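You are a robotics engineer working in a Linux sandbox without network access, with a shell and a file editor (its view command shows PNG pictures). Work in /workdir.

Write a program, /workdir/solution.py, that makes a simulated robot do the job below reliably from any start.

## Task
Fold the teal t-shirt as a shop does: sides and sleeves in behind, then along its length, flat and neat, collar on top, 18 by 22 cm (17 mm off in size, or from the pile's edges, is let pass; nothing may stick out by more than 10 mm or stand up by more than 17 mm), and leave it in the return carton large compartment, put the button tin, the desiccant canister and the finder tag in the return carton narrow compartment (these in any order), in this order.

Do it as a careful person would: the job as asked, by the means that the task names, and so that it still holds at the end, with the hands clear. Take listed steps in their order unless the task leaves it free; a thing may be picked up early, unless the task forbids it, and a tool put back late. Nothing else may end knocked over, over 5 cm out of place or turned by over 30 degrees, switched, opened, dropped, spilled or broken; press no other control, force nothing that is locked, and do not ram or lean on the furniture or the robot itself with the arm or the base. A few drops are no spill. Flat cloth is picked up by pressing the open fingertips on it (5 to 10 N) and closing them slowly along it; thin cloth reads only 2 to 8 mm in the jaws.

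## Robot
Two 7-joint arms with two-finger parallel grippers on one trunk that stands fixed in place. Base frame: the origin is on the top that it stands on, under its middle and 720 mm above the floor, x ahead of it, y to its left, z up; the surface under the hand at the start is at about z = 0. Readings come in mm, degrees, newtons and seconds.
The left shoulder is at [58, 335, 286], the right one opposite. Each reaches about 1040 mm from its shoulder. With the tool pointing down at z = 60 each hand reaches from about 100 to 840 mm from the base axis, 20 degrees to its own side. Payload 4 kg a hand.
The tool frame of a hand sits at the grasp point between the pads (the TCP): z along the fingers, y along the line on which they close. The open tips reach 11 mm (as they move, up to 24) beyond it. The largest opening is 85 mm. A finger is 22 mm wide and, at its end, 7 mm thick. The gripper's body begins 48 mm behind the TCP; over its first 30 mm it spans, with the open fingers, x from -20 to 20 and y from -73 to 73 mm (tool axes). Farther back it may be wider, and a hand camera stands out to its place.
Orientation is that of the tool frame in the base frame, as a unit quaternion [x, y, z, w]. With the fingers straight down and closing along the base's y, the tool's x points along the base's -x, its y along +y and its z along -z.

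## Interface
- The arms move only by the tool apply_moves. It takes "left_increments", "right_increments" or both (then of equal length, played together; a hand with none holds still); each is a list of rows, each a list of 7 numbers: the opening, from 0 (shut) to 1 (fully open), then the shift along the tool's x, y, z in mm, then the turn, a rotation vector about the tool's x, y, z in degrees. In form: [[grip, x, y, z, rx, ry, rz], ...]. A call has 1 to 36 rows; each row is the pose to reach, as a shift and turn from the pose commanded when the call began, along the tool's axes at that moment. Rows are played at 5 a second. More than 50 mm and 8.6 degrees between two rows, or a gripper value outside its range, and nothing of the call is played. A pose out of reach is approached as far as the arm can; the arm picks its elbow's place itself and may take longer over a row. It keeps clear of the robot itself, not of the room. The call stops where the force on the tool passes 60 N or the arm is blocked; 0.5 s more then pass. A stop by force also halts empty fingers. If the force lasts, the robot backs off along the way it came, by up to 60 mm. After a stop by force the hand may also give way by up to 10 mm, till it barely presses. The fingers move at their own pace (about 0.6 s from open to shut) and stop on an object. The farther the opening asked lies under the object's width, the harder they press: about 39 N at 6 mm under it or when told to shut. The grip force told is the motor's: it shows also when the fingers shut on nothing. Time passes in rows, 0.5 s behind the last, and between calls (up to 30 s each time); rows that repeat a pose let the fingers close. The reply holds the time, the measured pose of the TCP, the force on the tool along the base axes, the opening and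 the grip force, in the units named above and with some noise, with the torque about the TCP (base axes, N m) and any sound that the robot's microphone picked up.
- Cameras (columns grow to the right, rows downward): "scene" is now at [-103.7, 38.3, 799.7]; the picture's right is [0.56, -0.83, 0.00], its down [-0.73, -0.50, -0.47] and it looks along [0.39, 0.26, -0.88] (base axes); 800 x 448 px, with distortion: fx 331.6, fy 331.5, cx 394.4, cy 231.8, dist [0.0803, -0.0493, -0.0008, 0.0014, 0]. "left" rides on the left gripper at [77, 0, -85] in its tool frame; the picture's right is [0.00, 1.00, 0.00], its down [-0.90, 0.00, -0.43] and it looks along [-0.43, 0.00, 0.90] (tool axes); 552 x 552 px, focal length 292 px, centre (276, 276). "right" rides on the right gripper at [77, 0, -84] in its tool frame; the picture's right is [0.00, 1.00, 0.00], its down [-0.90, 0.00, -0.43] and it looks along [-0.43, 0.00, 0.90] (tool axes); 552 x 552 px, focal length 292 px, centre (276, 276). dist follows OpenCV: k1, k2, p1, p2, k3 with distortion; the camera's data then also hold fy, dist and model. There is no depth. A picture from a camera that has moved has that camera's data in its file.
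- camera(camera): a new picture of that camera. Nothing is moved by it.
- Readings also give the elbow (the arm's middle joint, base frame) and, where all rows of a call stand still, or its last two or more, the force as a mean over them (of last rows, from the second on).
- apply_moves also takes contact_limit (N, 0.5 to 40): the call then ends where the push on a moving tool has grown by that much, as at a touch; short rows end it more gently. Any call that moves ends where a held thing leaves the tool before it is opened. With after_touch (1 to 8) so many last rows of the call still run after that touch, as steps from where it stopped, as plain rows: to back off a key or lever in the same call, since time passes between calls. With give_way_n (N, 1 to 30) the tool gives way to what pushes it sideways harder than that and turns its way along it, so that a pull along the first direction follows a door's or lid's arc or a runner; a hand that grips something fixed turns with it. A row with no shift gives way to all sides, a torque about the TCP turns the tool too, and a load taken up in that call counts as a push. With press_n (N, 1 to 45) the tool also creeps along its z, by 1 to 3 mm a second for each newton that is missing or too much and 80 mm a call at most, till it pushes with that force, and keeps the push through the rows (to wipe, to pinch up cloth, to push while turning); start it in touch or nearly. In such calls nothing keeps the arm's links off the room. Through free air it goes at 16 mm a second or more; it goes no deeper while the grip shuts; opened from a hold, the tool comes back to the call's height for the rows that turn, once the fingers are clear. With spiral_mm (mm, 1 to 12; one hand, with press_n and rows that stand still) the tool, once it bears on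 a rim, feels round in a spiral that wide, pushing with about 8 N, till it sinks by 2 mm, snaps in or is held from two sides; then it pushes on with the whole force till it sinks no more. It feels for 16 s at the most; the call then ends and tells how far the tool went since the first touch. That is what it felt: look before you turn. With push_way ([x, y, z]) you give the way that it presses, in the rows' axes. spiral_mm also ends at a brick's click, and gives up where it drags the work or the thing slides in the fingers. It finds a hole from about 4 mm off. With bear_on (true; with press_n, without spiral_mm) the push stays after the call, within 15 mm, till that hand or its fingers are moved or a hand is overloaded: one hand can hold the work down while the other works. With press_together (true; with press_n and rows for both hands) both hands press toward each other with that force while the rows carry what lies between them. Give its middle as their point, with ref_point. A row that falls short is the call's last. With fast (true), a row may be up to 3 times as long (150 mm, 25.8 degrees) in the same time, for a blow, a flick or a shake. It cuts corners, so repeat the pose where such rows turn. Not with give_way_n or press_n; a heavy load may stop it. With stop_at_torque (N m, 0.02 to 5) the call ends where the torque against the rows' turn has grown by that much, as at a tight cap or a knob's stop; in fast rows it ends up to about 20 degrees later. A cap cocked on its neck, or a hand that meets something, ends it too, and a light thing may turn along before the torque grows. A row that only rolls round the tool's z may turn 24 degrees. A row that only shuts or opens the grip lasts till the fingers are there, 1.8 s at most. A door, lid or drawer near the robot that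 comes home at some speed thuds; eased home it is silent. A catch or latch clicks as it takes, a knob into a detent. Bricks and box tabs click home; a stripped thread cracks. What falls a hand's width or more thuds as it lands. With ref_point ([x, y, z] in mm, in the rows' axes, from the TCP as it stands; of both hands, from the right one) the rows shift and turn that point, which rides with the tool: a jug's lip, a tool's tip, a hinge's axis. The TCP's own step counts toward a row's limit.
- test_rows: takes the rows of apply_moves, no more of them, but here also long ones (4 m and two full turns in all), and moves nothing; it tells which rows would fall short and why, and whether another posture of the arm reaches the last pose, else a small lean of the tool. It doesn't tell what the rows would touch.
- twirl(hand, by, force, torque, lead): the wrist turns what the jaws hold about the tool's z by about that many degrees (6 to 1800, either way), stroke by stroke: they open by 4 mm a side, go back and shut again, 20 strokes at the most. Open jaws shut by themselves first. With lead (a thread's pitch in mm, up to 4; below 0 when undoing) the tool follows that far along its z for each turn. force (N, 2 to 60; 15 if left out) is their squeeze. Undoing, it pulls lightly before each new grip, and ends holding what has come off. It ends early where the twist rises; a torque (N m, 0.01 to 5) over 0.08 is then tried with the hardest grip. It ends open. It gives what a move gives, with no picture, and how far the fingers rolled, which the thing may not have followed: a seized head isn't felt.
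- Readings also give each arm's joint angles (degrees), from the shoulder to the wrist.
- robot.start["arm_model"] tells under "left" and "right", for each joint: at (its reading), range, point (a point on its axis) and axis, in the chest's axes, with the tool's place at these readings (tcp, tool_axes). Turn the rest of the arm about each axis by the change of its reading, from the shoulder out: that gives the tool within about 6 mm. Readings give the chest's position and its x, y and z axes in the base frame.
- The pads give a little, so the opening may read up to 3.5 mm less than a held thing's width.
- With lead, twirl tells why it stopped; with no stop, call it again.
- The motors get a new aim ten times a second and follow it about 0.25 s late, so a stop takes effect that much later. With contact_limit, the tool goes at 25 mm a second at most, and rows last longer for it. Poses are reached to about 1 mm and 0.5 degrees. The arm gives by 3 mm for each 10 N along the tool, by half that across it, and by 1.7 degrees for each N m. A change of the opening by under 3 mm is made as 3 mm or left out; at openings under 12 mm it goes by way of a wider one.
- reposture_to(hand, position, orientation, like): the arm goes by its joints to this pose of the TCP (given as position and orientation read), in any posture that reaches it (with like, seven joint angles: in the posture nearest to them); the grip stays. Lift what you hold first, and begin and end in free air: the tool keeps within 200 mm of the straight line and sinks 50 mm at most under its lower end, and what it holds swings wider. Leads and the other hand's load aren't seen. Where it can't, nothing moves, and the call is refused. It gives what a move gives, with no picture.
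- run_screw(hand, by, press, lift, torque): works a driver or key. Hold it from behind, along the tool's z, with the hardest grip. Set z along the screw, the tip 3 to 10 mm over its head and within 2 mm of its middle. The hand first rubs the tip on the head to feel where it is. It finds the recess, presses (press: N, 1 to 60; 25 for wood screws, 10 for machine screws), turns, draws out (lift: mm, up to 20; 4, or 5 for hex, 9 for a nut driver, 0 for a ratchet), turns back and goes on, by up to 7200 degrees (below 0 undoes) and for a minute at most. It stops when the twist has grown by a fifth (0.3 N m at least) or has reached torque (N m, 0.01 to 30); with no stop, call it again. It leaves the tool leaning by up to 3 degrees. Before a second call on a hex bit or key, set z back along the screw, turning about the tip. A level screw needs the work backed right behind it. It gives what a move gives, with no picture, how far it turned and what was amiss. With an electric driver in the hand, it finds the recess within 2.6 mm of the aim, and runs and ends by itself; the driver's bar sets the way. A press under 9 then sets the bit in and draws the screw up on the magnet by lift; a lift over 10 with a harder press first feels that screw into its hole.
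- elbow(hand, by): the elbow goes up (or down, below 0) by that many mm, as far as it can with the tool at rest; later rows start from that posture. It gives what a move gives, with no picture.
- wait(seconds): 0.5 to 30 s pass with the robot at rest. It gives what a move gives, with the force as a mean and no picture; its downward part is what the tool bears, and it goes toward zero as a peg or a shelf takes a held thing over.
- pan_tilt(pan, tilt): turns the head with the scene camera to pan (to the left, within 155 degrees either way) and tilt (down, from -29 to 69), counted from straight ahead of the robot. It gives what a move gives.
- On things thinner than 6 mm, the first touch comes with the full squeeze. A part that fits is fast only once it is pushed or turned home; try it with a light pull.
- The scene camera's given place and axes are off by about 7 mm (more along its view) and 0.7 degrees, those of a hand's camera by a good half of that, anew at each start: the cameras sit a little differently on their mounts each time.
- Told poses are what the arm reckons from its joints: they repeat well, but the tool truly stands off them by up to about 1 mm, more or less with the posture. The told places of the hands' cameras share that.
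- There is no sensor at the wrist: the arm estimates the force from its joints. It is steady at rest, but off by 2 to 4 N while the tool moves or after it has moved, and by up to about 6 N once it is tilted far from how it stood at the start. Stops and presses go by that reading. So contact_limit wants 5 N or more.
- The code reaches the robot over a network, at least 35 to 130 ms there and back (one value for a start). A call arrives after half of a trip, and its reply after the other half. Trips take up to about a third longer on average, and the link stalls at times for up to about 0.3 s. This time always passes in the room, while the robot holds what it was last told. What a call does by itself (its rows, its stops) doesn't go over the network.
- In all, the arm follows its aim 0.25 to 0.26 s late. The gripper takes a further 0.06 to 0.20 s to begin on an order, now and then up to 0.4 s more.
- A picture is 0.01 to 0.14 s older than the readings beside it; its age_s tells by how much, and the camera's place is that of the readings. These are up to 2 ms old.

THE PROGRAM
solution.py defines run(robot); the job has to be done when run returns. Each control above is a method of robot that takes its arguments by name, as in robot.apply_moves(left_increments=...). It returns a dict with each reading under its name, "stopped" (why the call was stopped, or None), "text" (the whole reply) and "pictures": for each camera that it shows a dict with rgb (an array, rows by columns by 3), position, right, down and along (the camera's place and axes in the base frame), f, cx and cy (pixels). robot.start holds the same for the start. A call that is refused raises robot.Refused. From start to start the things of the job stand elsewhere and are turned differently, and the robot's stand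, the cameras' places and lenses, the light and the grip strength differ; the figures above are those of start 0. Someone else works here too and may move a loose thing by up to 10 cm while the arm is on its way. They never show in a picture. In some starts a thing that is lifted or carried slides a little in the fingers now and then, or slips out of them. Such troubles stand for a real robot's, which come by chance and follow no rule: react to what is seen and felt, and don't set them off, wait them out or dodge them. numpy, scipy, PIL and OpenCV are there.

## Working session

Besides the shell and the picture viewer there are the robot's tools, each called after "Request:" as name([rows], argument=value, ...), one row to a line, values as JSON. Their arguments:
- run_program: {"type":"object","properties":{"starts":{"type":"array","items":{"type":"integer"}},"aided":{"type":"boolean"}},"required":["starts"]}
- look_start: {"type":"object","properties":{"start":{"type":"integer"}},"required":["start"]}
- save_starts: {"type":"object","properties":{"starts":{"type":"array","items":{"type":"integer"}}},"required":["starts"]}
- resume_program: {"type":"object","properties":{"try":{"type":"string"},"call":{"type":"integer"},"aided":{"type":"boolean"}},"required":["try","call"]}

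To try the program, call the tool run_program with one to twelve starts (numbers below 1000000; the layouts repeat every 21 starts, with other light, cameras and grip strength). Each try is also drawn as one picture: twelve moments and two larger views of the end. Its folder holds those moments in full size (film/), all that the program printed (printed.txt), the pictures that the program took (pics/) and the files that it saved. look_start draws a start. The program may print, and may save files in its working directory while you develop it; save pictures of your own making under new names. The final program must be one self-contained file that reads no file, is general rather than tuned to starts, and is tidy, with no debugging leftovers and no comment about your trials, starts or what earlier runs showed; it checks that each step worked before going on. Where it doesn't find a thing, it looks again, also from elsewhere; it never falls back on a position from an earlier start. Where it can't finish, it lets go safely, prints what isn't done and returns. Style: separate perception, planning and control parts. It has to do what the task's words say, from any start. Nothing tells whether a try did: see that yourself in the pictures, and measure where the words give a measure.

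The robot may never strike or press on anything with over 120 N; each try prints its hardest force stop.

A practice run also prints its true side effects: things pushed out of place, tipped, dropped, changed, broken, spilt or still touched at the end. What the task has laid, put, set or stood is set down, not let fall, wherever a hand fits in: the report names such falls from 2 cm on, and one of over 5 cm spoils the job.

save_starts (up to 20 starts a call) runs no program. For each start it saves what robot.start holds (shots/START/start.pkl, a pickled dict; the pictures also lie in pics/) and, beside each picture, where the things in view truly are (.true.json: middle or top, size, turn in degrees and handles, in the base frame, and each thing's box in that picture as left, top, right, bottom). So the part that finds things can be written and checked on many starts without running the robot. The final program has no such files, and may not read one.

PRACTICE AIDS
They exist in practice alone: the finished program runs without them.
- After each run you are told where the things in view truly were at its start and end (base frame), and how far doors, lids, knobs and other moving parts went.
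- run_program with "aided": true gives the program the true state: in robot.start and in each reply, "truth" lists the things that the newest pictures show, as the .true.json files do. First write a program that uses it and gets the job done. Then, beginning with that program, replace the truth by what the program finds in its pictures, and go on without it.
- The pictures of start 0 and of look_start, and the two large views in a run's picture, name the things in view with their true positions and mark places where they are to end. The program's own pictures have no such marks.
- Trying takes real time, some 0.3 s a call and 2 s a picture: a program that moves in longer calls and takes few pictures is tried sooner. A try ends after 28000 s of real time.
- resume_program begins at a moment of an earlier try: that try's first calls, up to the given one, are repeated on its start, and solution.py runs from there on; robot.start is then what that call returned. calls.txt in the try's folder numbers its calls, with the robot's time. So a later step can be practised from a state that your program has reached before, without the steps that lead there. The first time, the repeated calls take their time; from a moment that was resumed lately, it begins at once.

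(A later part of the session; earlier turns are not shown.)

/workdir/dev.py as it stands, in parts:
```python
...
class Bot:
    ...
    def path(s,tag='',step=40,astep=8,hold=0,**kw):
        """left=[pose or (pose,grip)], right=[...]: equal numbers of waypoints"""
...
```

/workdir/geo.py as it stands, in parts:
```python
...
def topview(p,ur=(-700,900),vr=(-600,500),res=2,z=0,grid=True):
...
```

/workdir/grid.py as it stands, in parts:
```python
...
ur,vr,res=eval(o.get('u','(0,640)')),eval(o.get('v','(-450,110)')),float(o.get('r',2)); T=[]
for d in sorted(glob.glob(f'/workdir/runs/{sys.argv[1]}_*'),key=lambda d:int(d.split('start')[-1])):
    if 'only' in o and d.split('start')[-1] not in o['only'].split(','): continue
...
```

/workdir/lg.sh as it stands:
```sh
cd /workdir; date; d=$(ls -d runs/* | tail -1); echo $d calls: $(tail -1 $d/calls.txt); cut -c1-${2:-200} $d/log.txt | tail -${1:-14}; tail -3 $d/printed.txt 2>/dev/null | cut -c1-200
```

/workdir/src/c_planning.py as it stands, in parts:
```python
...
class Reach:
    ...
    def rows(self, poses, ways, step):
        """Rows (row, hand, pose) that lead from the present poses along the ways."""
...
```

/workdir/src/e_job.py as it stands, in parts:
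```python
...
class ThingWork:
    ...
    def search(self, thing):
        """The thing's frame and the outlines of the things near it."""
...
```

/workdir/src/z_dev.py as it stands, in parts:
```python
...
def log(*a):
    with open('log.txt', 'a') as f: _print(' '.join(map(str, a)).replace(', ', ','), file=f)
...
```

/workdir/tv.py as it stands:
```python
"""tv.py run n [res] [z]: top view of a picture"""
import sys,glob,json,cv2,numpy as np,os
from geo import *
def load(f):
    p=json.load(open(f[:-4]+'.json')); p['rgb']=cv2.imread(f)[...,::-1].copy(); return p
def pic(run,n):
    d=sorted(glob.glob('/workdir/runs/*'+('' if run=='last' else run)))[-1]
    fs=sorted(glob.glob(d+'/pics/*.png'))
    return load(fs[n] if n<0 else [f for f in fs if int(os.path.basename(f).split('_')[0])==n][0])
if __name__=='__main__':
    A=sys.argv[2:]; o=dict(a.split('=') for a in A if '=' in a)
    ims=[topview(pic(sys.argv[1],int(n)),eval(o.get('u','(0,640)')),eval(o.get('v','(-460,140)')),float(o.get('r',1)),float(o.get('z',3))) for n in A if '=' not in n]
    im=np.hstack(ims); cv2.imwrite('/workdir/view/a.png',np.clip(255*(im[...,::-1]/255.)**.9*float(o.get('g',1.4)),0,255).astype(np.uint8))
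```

Request:
run_program(starts=[0,1,2,3,4,7,14,15,17,18,19,20], aided=true)

```text
start 0: the program ran to its end; ended at 290 s after 141 calls; force stops 0; side effects: none; picture: runs/026_start0/film.png
truly, at the start (base frame, mm): return carton large compartment top [518.0, 451.0, 4.0], turned -135.0 degrees; teal t-shirt middle [139.0, 152.0, 26.0], its own corners (two of the hem, then the upper outer ends) [[131.0, 135.0, 1.0], [192.0, 163.0, 1.0], [230.0, 181.0, 5.0], [59.0, 95.0, 1.0]], the middle of its top edge [254.0, 140.0, 1.0], 24% lying open; button tin middle [223.0, 417.0, 10.0], turned -147.0 degrees; return carton narrow compartment top [402.0, 566.0, 4.0], turned -135.0 degrees; desiccant canister middle [329.0, 627.0, 17.0], turned -123.0 degrees; finder tag middle [372.0, 667.0, 11.0], turned 142.0 degrees; return carton middle [496.0, 472.0, 18.0], turned -135.0 degrees
truly, at the end (base frame, mm): return carton large compartment top [518.0, 451.0, 4.0], turned -135.0 degrees; teal t-shirt middle [325.0, 100.0, 7.0], its own corners (two of the hem, then the upper outer ends) [[89.0, 155.0, 2.0], [251.0, 315.0, 4.0], [566.0, 167.0, 7.0], [221.0, -74.0, 4.0]], the middle of its top edge [411.0, -27.0, 39.0], 80% lying open; button tin middle [356.0, 517.0, 14.0], turned 138.0 degrees; return carton narrow compartment top [402.0, 566.0, 4.0], turned -135.0 degrees; desiccant canister middle [456.0, 611.0, 21.0], turned -172.0 degrees; finder tag middle [372.0, 667.0, 11.0], turned 142.0 degrees; return carton middle [496.0, 472.0, 18.0], turned -135.0 degrees
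truly, parts that move: power unit switch turns from -14 (shut) to 14 (open) degrees: -14 at the start, -14 to -14 on the way, -14 at the end
t-shirt: the left hand has no hold of the t-shirt
t-shirt: the t-shirt would not lie flat
the t-shirt did not come out right
finder tag: it is no longer where it was
finder tag: it is no longer where it was
finder tag: it is no longer where it was
finder tag: it is no longer where it was
the finder tag could not be put in

start 1: the program ran to its end; ended at 218 s after 106 calls; force stops 0; side effects: none; picture: runs/026_start1/film.png
truly, at the start (base frame, mm): return carton large compartment top [518.0, 451.0, 4.0], turned -135.0 degrees; teal t-shirt middle [219.0, 156.0, 26.0], its own corners (two of the hem, then the upper outer ends) [[216.0, 138.0, 1.0], [267.0, 181.0, 1.0], [300.0, 207.0, 5.0], [156.0, 80.0, 1.0]], the middle of its top edge [333.0, 174.0, 1.0], 24% lying open; button tin middle [225.0, 462.0, 10.0], turned -16.0 degrees; return carton narrow compartment top [402.0, 566.0, 4.0], turned -135.0 degrees; desiccant canister middle [258.0, 539.0, 17.0], turned 75.0 degrees; finder tag middle [378.0, 688.0, 11.0], turned -171.0 degrees
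truly, at the end (base frame, mm): return carton large compartment top [518.0, 451.0, 4.0], turned -135.0 degrees; teal t-shirt middle [349.0, 97.0, 6.0], its own corners (two of the hem, then the upper outer ends) [[109.0, 153.0, 2.0], [287.0, 333.0, 2.0], [525.0, 172.0, 1.0], [296.0, -83.0, 1.0]], the middle of its top edge [486.0, -38.0, 2.0], 89% lying open; button tin middle [355.0, 519.0, 14.0], turned -75.0 degrees; return carton narrow compartment top [402.0, 566.0, 4.0], turned -135.0 degrees; desiccant canister middle [453.0, 612.0, 21.0], turned 30.0 degrees; finder tag middle [405.0, 567.0, 15.0], turned 135.0 degrees; return carton middle [496.0, 472.0, 18.0], turned -135.0 degrees
t-shirt: the left hand has no hold of the t-shirt
t-shirt: the t-shirt would not lie flat
the t-shirt did not come out right

start 2: the program ran to its end; ended at 332 s after 151 calls; force stops 0; side effects: none; picture: runs/026_start2/film.png
truly, at the start (base frame, mm): return carton large compartment top [518.0, 451.0, 4.0], turned -135.0 degrees; teal t-shirt middle [181.0, 120.0, 26.0], its own corners (two of the hem, then the upper outer ends) [[183.0, 102.0, 1.0], [221.0, 157.0, 1.0], [245.0, 191.0, 5.0], [141.0, 30.0, 1.0]], the middle of its top edge [286.0, 168.0, 1.0], 24% lying open; button tin middle [271.0, 558.0, 10.0], turned -47.0 degrees; return carton narrow compartment top [402.0, 567.0, 4.0], turned -135.0 degrees; desiccant canister middle [386.0, 659.0, 17.0], turned 51.0 degrees; finder tag middle [413.0, 710.0, 11.0], turned -126.0 degrees
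truly, at the end (base frame, mm): return carton large compartment top [520.0, 454.0, 4.0], turned -135.0 degrees; teal t-shirt middle [279.0, 72.0, 18.0], its own corners (two of the hem, then the upper outer ends) [[434.0, 221.0, 3.0], [366.0, 17.0, 5.0], [288.0, 39.0, 58.0], [295.0, 184.0, 1.0]], the middle of its top edge [261.0, -58.0, 2.0], 32% lying open; button tin middle [359.0, 518.0, 14.0], turned -110.0 degrees; return carton narrow compartment top [404.0, 569.0, 4.0], turned -135.0 degrees; desiccant canister middle [458.0, 612.0, 21.0], turned 5.0 degrees; finder tag middle [404.0, 571.0, 15.0], turned -44.0 degrees; return carton middle [498.0, 475.0, 18.0], turned -135.0 degrees
t-shirt: the left hand has no hold of the t-shirt
t-shirt: the t-shirt would not lie flat
the t-shirt did not come out right
button tin: it is not in the fingers

start 3: the program ran to its end; ended at 405 s after 216 calls; force stops 0; side effects: desiccant canister was let fall 4 cm into its place; picture: runs/026_start3/film.png
truly, at the start (base frame, mm): return carton large compartment top [518.0, 451.0, 4.0], turned -135.0 degrees; teal t-shirt middle [173.0, 160.0, 26.0], its own corners (two of the hem, then the upper outer ends) [[175.0, 141.0, 1.0], [212.0, 197.0, 1.0], [235.0, 232.0, 5.0], [135.0, 68.0, 1.0]], the middle of its top edge [277.0, 210.0, 1.0], 24% lying open; button tin middle [286.0, 427.0, 10.0], turned -46.0 degrees; return carton narrow compartment top [402.0, 567.0, 4.0], turned -135.0 degrees; desiccant canister middle [271.0, 532.0, 17.0], turned -151.0 degrees; finder tag middle [427.0, 702.0, 11.0], turned 90.0 degrees; return carton middle [496.0, 473.0, 18.0], turned -135.0 degrees
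truly, at the end (base frame, mm): return carton large compartment top [518.0, 451.0, 4.0], turned -135.0 degrees; teal t-shirt middle [351.0, 115.0, 9.0], its own corners (two of the hem, then the upper outer ends) [[179.0, -56.0, 6.0], [402.0, 2.0, 17.0], [424.0, 349.0, 6.0], [402.0, -45.0, 1.0]], the middle of its top edge [495.0, 181.0, 12.0], 56% lying open; button tin middle [354.0, 518.0, 14.0], turned -91.0 degrees; return carton narrow compartment top [402.0, 567.0, 4.0], turned -135.0 degrees; desiccant canister middle [440.0, 604.0, 21.0], turned 164.0 degrees; finder tag middle [427.0, 702.0, 11.0], turned 90.0 degrees; return carton middle [496.0, 473.0, 18.0], turned -135.0 degrees
truly, parts that move: power unit switch turns from -14 (shut) to 14 (open) degrees: -14 at the start, -14 to -14 on the way, -14 at the end
t-shirt: the t-shirt would not lie flat
the t-shirt did not come out right
desiccant canister: it does not go down into the compartment
desiccant canister: it is not in view
desiccant canister: it is not in view
desiccant canister: it is not in view
the desiccant canister could not be put in
finder tag: it is not in the fingers
finder tag: it is not in the fingers
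finder tag: it is not in the fingers
finder tag: it is not in the fingers
the finder tag could not be put in

start 4: the program ran to its end; ended at 318 s after 149 calls; force stops 0; side effects: none; picture: runs/026_start4/film.png
truly, at the start (base frame, mm): return carton large compartment top [518.0, 451.0, 4.0], turned -135.0 degrees; teal t-shirt middle [135.0, 116.0, 26.0], its own corners (two of the hem, then the upper outer ends) [[139.0, 97.0, 1.0], [171.0, 156.0, 1.0], [192.0, 192.0, 5.0], [104.0, 22.0, 1.0]], the middle of its top edge [235.0, 173.0, 1.0], 24% lying open; button tin middle [230.0, 425.0, 10.0], turned -98.0 degrees; return carton narrow compartment top [402.0, 567.0, 4.0], turned -135.0 degrees; desiccant canister middle [288.0, 590.0, 17.0], turned -158.0 degrees; finder tag middle [438.0, 716.0, 11.0], turned -11.0 degrees
truly, at the end (base frame, mm): return carton large compartment top [518.0, 451.0, 4.0], turned -135.0 degrees; teal t-shirt middle [320.0, 106.0, 10.0], its own corners (two of the hem, then the upper outer ends) [[395.0, 358.0, 14.0], [390.0, 128.0, 3.0], [115.0, 20.0, 29.0], [527.0, 64.0, 3.0]], the middle of its top edge [274.0, 5.0, 2.0], 50% lying open; button tin middle [357.0, 516.0, 14.0], turned -157.0 degrees; return carton narrow compartment top [402.0, 567.0, 4.0], turned -135.0 degrees; desiccant canister middle [454.0, 611.0, 21.0], turned 158.0 degrees; finder tag middle [406.0, 565.0, 15.0], turned -45.0 degrees; return carton middle [496.0, 473.0, 18.0], turned -135.0 degrees
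truly, parts that move: power unit switch turns from -14 (shut) to 14 (open) degrees: -14 at the start, -14 to -14 on the way, -14 at the end
t-shirt: the t-shirt would not lie flat
the t-shirt did not come out right
finder tag: it is not in the fingers

start 7: the program ran to its end; ended at 224 s after 116 calls; force stops 1, the hardest at 77 N; side effects: none; picture: runs/026_start7/film.png
truly, at the start (base frame, mm): return carton large compartment top [447.0, 380.0, 4.0], turned -135.0 degrees; teal t-shirt middle [144.0, 123.0, 26.0], its own corners (two of the hem, then the upper outer ends) [[142.0, 104.0, 1.0], [189.0, 151.0, 1.0], [219.0, 181.0, 5.0], [89.0, 40.0, 1.0]], the middle of its top edge [255.0, 151.0, 1.0], 24% lying open; button tin middle [169.0, 479.0, 10.0], turned 78.0 degrees; return carton narrow compartment top [331.0, 496.0, 4.0], turned -135.0 degrees; desiccant canister middle [248.0, 532.0, 17.0], turned 8.0 degrees; finder tag middle [339.0, 614.0, 11.0], turned 57.0 degrees; return carton middle [426.0, 402.0, 18.0], turned -135.0 degrees
truly, at the end (base frame, mm): return carton large compartment top [470.0, 422.0, 4.0], turned -131.0 degrees; teal t-shirt middle [252.0, -27.0, 36.0], its own corners (two of the hem, then the upper outer ends) [[294.0, -87.0, 2.0], [314.0, -85.0, 6.0], [302.0, 49.0, 46.0], [249.0, -97.0, 3.0]], the middle of its top edge [298.0, -72.0, 71.0], 16% lying open; button tin middle [297.0, 483.0, 14.0], turned -10.0 degrees; return carton narrow compartment top [346.0, 529.0, 4.0], turned -131.0 degrees; desiccant canister middle [395.0, 577.0, 21.0], turned -33.0 degrees; finder tag middle [339.0, 614.0, 11.0], turned 57.0 degrees; return carton middle [447.0, 442.0, 18.0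], turned -131.0 degrees
truly, parts that move: power unit switch turns from -14 (shut) to 14 (open) degrees: -14 at the start, -14 to -14 on the way, -14 at the end
t-shirt: the left hand has no hold of the t-shirt
t-shirt: the left hand has no hold of the t-shirt
t-shirt: stopped in row 1 (right hand): the arm was blocked (upper arm on something outside); the commanded pose is now the measured one
stopped in row 5 (left hand): the force on the tool passed its limit at 77 N (the readings are from after the stop) (hand on the other arm); the commanded pose is now the measured one
finder tag: it is no longer where it was
finder tag: it is no longer where it was
finder tag: it is no longer where it was
finder tag: it is no longer where it was
the finder tag could not be put in

start 14: the program ran to its end; ended at 324 s after 149 calls; force stops 0; side effects: none; picture: runs/026_start14/film.png
truly, at the start (base frame, mm): return carton large compartment top [518.0, 451.0, 4.0], turned -135.0 degrees; teal t-shirt middle [223.0, 164.0, 26.0], its own corners (two of the hem, then the upper outer ends) [[228.0, 146.0, 1.0], [255.0, 207.0, 1.0], [273.0, 246.0, 5.0], [200.0, 68.0, 1.0]], the middle of its top edge [317.0, 230.0, 1.0], 24% lying open; button tin middle [208.0, 350.0, 10.0], turned -98.0 degrees; return carton narrow compartment top [402.0, 567.0, 4.0], turned -135.0 degrees; desiccant canister middle [350.0, 625.0, 17.0], turned -64.0 degrees; finder tag middle [401.0, 692.0, 11.0], turned -77.0 degrees
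truly, at the end (base frame, mm): return carton large compartment top [518.0, 451.0, 4.0], turned -135.0 degrees; teal t-shirt middle [334.0, 118.0, 15.0], its own corners (two of the hem, then the upper outer ends) [[367.0, 357.0, 11.0], [357.0, 165.0, 2.0], [209.0, 52.0, 28.0], [538.0, 69.0, 1.0]], the middle of its top edge [310.0, 23.0, 2.0], 43% lying open; button tin middle [354.0, 520.0, 14.0], turned 169.0 degrees; return carton narrow compartment top [402.0, 567.0, 4.0], turned -135.0 degrees; desiccant canister middle [454.0, 610.0, 21.0], turned -108.0 degrees; finder tag middle [405.0, 566.0, 15.0], turned -45.0 degrees; return carton middle [496.0, 473.0, 18.0], turned -135.0 degrees
t-shirt: the left hand has no hold of the t-shirt
t-shirt: the t-shirt would not lie flat
the t-shirt did not come out right
button tin: it is not in the fingers

start 15: the program ran to its end; ended at 290 s after 170 calls; force stops 0; side effects: none; picture: runs/026_start15/film.png
truly, at the start (base frame, mm): return carton large compartment top [518.0, 451.0, 4.0], turned -135.0 degrees; teal t-shirt middle [155.0, 125.0, 26.0], its own corners (two of the hem, then the upper outer ends) [[150.0, 107.0, 1.0], [206.0, 144.0, 1.0], [240.0, 168.0, 5.0], [85.0, 55.0, 1.0]], the middle of its top edge [270.0, 131.0, 1.0], 24% lying open; button tin middle [289.0, 440.0, 10.0], turned 89.0 degrees; return carton narrow compartment top [402.0, 567.0, 4.0], turned -135.0 degrees; desiccant canister middle [331.0, 630.0, 17.0], turned -127.0 degrees; finder tag middle [399.0, 709.0, 11.0], turned -155.0 degrees; return carton middle [496.0, 473.0, 18.0], turned -135.0 degrees
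truly, at the end (base frame, mm): return carton large compartment top [518.0, 451.0, 4.0], turned -135.0 degrees; teal t-shirt middle [348.0, 84.0, 6.0], its own corners (two of the hem, then the upper outer ends) [[107.0, 128.0, 2.0], [275.0, 318.0, 2.0], [534.0, 141.0, 1.0], [302.0, -92.0, 1.0]], the middle of its top edge [475.0, -41.0, 2.0], 87% lying open; button tin middle [359.0, 516.0, 14.0], turned 0.0 degrees; return carton narrow compartment top [402.0, 567.0, 4.0], turned -135.0 degrees; desiccant canister middle [331.0, 630.0, 17.0], turned -127.0 degrees; finder tag middle [399.0, 709.0, 11.0], turned -155.0 degrees; return carton middle [496.0, 473.0, 18.0], turned -135.0 degrees
t-shirt: the t-shirt would not lie flat
the t-shirt did not come out right
desiccant canister: it is not in the fingers
desiccant canister: it is not in the fingers
desiccant canister: it is not in the fingers
desiccant canister: it is not in the fingers
the desiccant canister could not be put in
finder tag: it is not in the fingers
finder tag: it is not in the fingers
finder tag: it is not in the fingers
finder tag: it is not in the fingers
the finder tag could not be put in

start 17: the program ran to its end; ended at 396 s after 208 calls; force stops 0; side effects: none; picture: runs/026_start17/film.png
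truly, at the start (base frame, mm): return carton large compartment top [518.0, 451.0, 4.0], turned -135.0 degrees; teal t-shirt middle [135.0, 156.0, 25.0], its own corners (two of the hem, then the upper outer ends) [[137.0, 137.0, 1.0], [173.0, 194.0, 1.0], [195.0, 229.0, 5.0], [98.0, 64.0, 1.0]], the middle of its top edge [237.0, 208.0, 1.0], 24% lying open; button tin middle [250.0, 381.0, 10.0], turned 9.0 degrees; return carton narrow compartment top [402.0, 567.0, 4.0], turned -135.0 degrees; desiccant canister middle [329.0, 634.0, 17.0], turned 94.0 degrees; finder tag middle [430.0, 693.0, 11.0], turned 147.0 degrees; return carton middle [496.0, 473.0, 18.0], turned -135.0 degrees; grey plug middle [784.0, 482.0, 7.0], turned -135.0 degrees
truly, at the end (base frame, mm): return carton large compartment top [518.0, 451.0, 4.0], turned -135.0 degrees; teal t-shirt middle [329.0, 157.0, 10.0], its own corners (two of the hem, then the upper outer ends) [[453.0, 342.0, 16.0], [444.0, 104.0, 7.0], [166.0, -25.0, 24.0], [506.0, 210.0, 1.0]], the middle of its top edge [312.0, 41.0, 2.0], 50% lying open; button tin middle [357.0, 516.0, 14.0], turned -66.0 degrees; return carton narrow compartment top [402.0, 567.0, 4.0], turned -135.0 degrees; desiccant canister middle [329.0, 634.0, 17.0], turned 94.0 degrees; finder tag middle [430.0, 693.0, 11.0], turned 147.0 degrees; return carton middle [496.0, 473.0, 18.0], turned -135.0 degrees
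truly, parts that move: power unit switch turns from -14 (shut) to 14 (open) degrees: -14 at the start, -14 to -14 on the way, -14 at the end
t-shirt: the left hand has no hold of the t-shirt
t-shirt: the t-shirt would not lie flat
the t-shirt did not come out right
desiccant canister: it is not in the fingers
desiccant canister: it is not in the fingers
desiccant canister: it is not in the fingers
desiccant canister: it is not in the fingers
the desiccant canister could not be put in
finder tag: it is not in the fingers
finder tag: it is not in the fingers
finder tag: it is not in the fingers
finder tag: it is not in the fingers
the finder tag could not be put in

start 18: the program ran to its end; ended at 386 s after 194 calls; force stops 0; side effects: none; picture: runs/026_start18/film.png
truly, at the start (base frame, mm): return carton large compartment top [518.0, 451.0, 4.0], turned -135.0 degrees; teal t-shirt middle [219.0, 171.0, 25.0], its own corners (two of the hem, then the upper outer ends) [[223.0, 153.0, 1.0], [253.0, 213.0, 1.0], [271.0, 251.0, 5.0], [193.0, 75.0, 1.0]], the middle of its top edge [315.0, 234.0, 1.0], 24% lying open; button tin middle [232.0, 490.0, 10.0], turned -169.0 degrees; return carton narrow compartment top [402.0, 567.0, 4.0], turned -135.0 degrees; desiccant canister middle [282.0, 551.0, 17.0], turned -150.0 degrees; finder tag middle [360.0, 655.0, 11.0], turned -138.0 degrees
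truly, at the end (base frame, mm): return carton large compartment top [518.0, 451.0, 4.0], turned -135.0 degrees; teal t-shirt middle [326.0, 117.0, 8.0], its own corners (two of the hem, then the upper outer ends) [[197.0, -20.0, 13.0], [377.0, 15.0, 6.0], [389.0, 365.0, 17.0], [402.0, -71.0, 6.0]], the middle of its top edge [475.0, 177.0, 5.0], 53% lying open; button tin middle [354.0, 522.0, 14.0], turned -79.0 degrees; return carton narrow compartment top [402.0, 567.0, 4.0], turned -135.0 degrees; desiccant canister middle [457.0, 610.0, 21.0], turned 164.0 degrees; finder tag middle [408.0, 566.0, 15.0], turned 134.0 degrees; return carton middle [496.0, 473.0, 18.0], turned -135.0 degrees
truly, parts that move: power unit switch turns from -14 (shut) to 14 (open) degrees: -14 at the start, -14 to -14 on the way, -14 at the end
t-shirt: the left hand has no hold of the t-shirt
t-shirt: the left hand has no hold of the t-shirt
t-shirt: the left hand has no hold of the t-shirt
t-shirt: the t-shirt would not lie flat
the t-shirt did not come out right
finder tag: stopped in row 11 (left hand): the held thing left the tool; the commanded pose is now the measured one
finder tag: it is not in view
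finder tag: it is no longer where it was
finder tag: a finger met something
the finder tag could not be put in

start 19: the program ran to its end; ended at 315 s after 185 calls; force stops 0; side effects: none; picture: runs/026_start19/film.png
truly, at the start (base frame, mm): return carton large compartment top [518.0, 451.0, 4.0], turned -135.0 degrees; teal t-shirt middle [229.0, 179.0, 26.0], its own corners (two of the hem, then the upper outer ends) [[229.0, 160.0, 1.0], [271.0, 213.0, 1.0], [297.0, 246.0, 5.0], [182.0, 91.0, 1.0]], the middle of its top edge [336.0, 220.0, 1.0], 24% lying open; button tin middle [268.0, 465.0, 10.0], turned -124.0 degrees; return carton narrow compartment top [402.0, 567.0, 4.0], turned -135.0 degrees; desiccant canister middle [307.0, 591.0, 17.0], turned -10.0 degrees; finder tag middle [436.0, 698.0, 11.0], turned 130.0 degrees; return carton middle [496.0, 473.0, 18.0], turned -135.0 degrees
truly, at the end (base frame, mm): return carton large compartment top [518.0, 451.0, 4.0], turned -135.0 degrees; teal t-shirt middle [361.0, 136.0, 9.0], its own corners (two of the hem, then the upper outer ends) [[355.0, -80.0, 5.0], [535.0, 93.0, 3.0], [437.0, 365.0, 33.0], [221.0, 69.0, 17.0]], the middle of its top edge [343.0, 196.0, 8.0], 69% lying open; button tin middle [359.0, 516.0, 14.0], turned -168.0 degrees; return carton narrow compartment top [402.0, 567.0, 4.0], turned -135.0 degrees; desiccant canister middle [307.0, 591.0, 17.0], turned -10.0 degrees; finder tag middle [436.0, 698.0, 11.0], turned 130.0 degrees; return carton middle [496.0, 473.0, 18.0], turned -135.0 degrees
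t-shirt: the left hand has no hold of the t-shirt
t-shirt: stopped in row 9 (left hand): the held thing left the tool; the commanded pose is now the measured one
t-shirt: the t-shirt would not lie flat
the t-shirt did not come out right
desiccant canister: it is not in the fingers
desiccant canister: it is not in the fingers
desiccant canister: it is not in the fingers
desiccant canister: it is not in the fingers
the desiccant canister could not be put in
finder tag: it is not in the fingers
finder tag: it is not in the fingers
finder tag: it is not in the fingers
finder tag: it is not in the fingers
the finder tag could not be put in

start 20: the program ran to its end; ended at 307 s after 139 calls; force stops 0; side effects: none; picture: runs/026_start20/film.png
truly, at the start (base frame, mm): return carton large compartment top [518.0, 451.0, 4.0], turned -135.0 degrees; teal t-shirt middle [165.0, 149.0, 26.0], its own corners (two of the hem, then the upper outer ends) [[157.0, 132.0, 1.0], [217.0, 161.0, 1.0], [255.0, 179.0, 5.0], [85.0, 90.0, 1.0]], the middle of its top edge [280.0, 139.0, 1.0], 24% lying open; button tin middle [180.0, 406.0, 10.0], turned 117.0 degrees; return carton narrow compartment top [402.0, 567.0, 4.0], turned -135.0 degrees; desiccant canister middle [222.0, 499.0, 17.0], turned 153.0 degrees; finder tag middle [401.0, 713.0, 11.0], turned 132.0 degrees
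truly, at the end (base frame, mm): return carton large compartment top [518.0, 451.0, 4.0], turned -135.0 degrees; teal t-shirt middle [330.0, 99.0, 6.0], its own corners (two of the hem, then the upper outer ends) [[587.0, 157.0, 4.0], [433.0, -2.0, 2.0], [149.0, -78.0, 6.0], [322.0, 341.0, 20.0]], the middle of its top edge [162.0, 170.0, 2.0], 85% lying open; button tin middle [354.0, 519.0, 14.0], turned 58.0 degrees; return carton narrow compartment top [402.0, 567.0, 4.0], turned -135.0 degrees; desiccant canister middle [452.0, 614.0, 21.0], turned 64.0 degrees; finder tag middle [406.0, 568.0, 15.0], turned 134.0 degrees; return carton middle [496.0, 473.0, 18.0], turned -135.0 degrees
truly, parts that move: power unit switch turns from -14 (shut) to 14 (open) degrees: -14 at the start, -14 to -14 on the way, -14 at the end
t-shirt: the t-shirt would not lie flat
the t-shirt did not come out right
```

```bash
cd /workdir && cat > seq.py <<'E'
"""seq.py batch [only=..] [r=res] [n=max]: the surveys of each run in a row, labelled with the step that followed"""
import sys,glob,re,os,cv2,numpy as np
from geo import *
from tv import load
o=dict(a.split('=') for a in sys.argv[2:]); res=float(o.get('r',3.2)); rows=[]
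def pics(d):
    """(call number, file) of the pictures, in order"""
    fs=[f for f in sorted(glob.glob(d+'/pics/*.png'),key=lambda f:int(os.path.basename(f).split('_')[0])) if not os.path.basename(f).startswith('000')]
    L=open(d+'/log.txt').read().split('\n'); ix=[i for i,l in enumerate(L) if re.match(r'\s+\[\d+\] (left|scene|right)',l)]
    return L,list(zip(ix,fs))
if __name__=='__main__':
  for d in sorted(glob.glob(f'runs/{sys.argv[1]}_*'),key=lambda d:int(d.split('start')[-1])):
    s=d.split('start')[-1]
    if 'only' in o and s not in o['only'].split(','): continue
    L,P=pics(d); T=[]
    for i,f in P:
        if 'survey' not in L[i-1] and 'flatten' not in L[i-1]: continue
        nx=' '.join(L[i+1:i+3]); m=re.search(r'lay_by_\w+|pull_out|fold_\w+|see_carton|carry|flatten',nx)
        ur=eval(o.get('u','(0,620)')) if 'flatten' not in L[i-1] else tuple(np.array(eval(o.get('u','(0,620)')))+300)
        im=topview(load(f),ur,eval(o.get('v','(-460,120)')),res,3,grid=False)[...,::-1].astype(float); im=np.clip(im*110/np.median(im[im>0]),0,255).astype(np.uint8).copy()
        cv2.putText(im,f"{s}:{L[i].split()[0]}{m.group(0).replace('lay_by_','') if m else ''}",(3,12),0,.42,(0,255,255)); T.append(im)
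    rows.append(T[int(o.get('a',0)):int(o.get('n',9))])
  n=max(map(len,rows)); z=0*rows[0][0]; rows=[np.hstack(r+[z]*(n-len(r))) for r in rows]; k=int(o.get('k',1))
  while len(rows)%k: rows.append(0*rows[0])
  cv2.imwrite('view/a.png',np.vstack([np.hstack(rows[i:i+k]) for i in range(0,len(rows),k)]))
E
python seq.py 026 only=0,1,2,3,4,7 r=2.6; cp view/a.png view/b.png; python seq.py 026 only=14,15,17,18,19,20 r=2.6; grep -h SITE runs/026_*/log.txt
```

```text
SITE wall -448.0 carton [685.3 -24.5] -0.2 err [-4.1 -4.3] frame -45.5
SITE wall -444.0 carton [682.5 -17.7] 0.0 err [ 0. -3.] frame -45.0
SITE wall -446.0 carton [683.5 -10.8] 0.5 err [-1.3 -0.9] frame -44.5
SITE wall -450.0 carton [685.1 -11.8] 0.8 err [ 4.  -4.5] frame -44.5
SITE wall -440.0 carton [683.6 -26. ] -0.8 err [-1.   3.6] frame -45.5
SITE wall -444.0 carton [685.  -16.8] -0.4 err [-3.5 -4.1] frame -45.0
SITE wall -444.0 carton [684.9  -5.8] 1.1 err [-0.7 -1.7] frame -44.0
SITE wall -448.0 carton [683.8 -17.6] 0.1 err [-0.9 -3.7] frame -45.0
SITE wall -446.0 carton [684.9 -13. ] 0.5 err [0.7 0.5] frame -44.5
SITE wall -446.0 carton [682.5 -22.8] -0.0 err [3.9 0. ] frame -45.5
SITE wall -448.0 carton [681.9 -17.7] 0.4 err [-1.1 -5. ] frame -45.0
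SITE wall -446.0 carton [583.  -28.3] -0.5 err [3.4 5.1] frame -46.0
```

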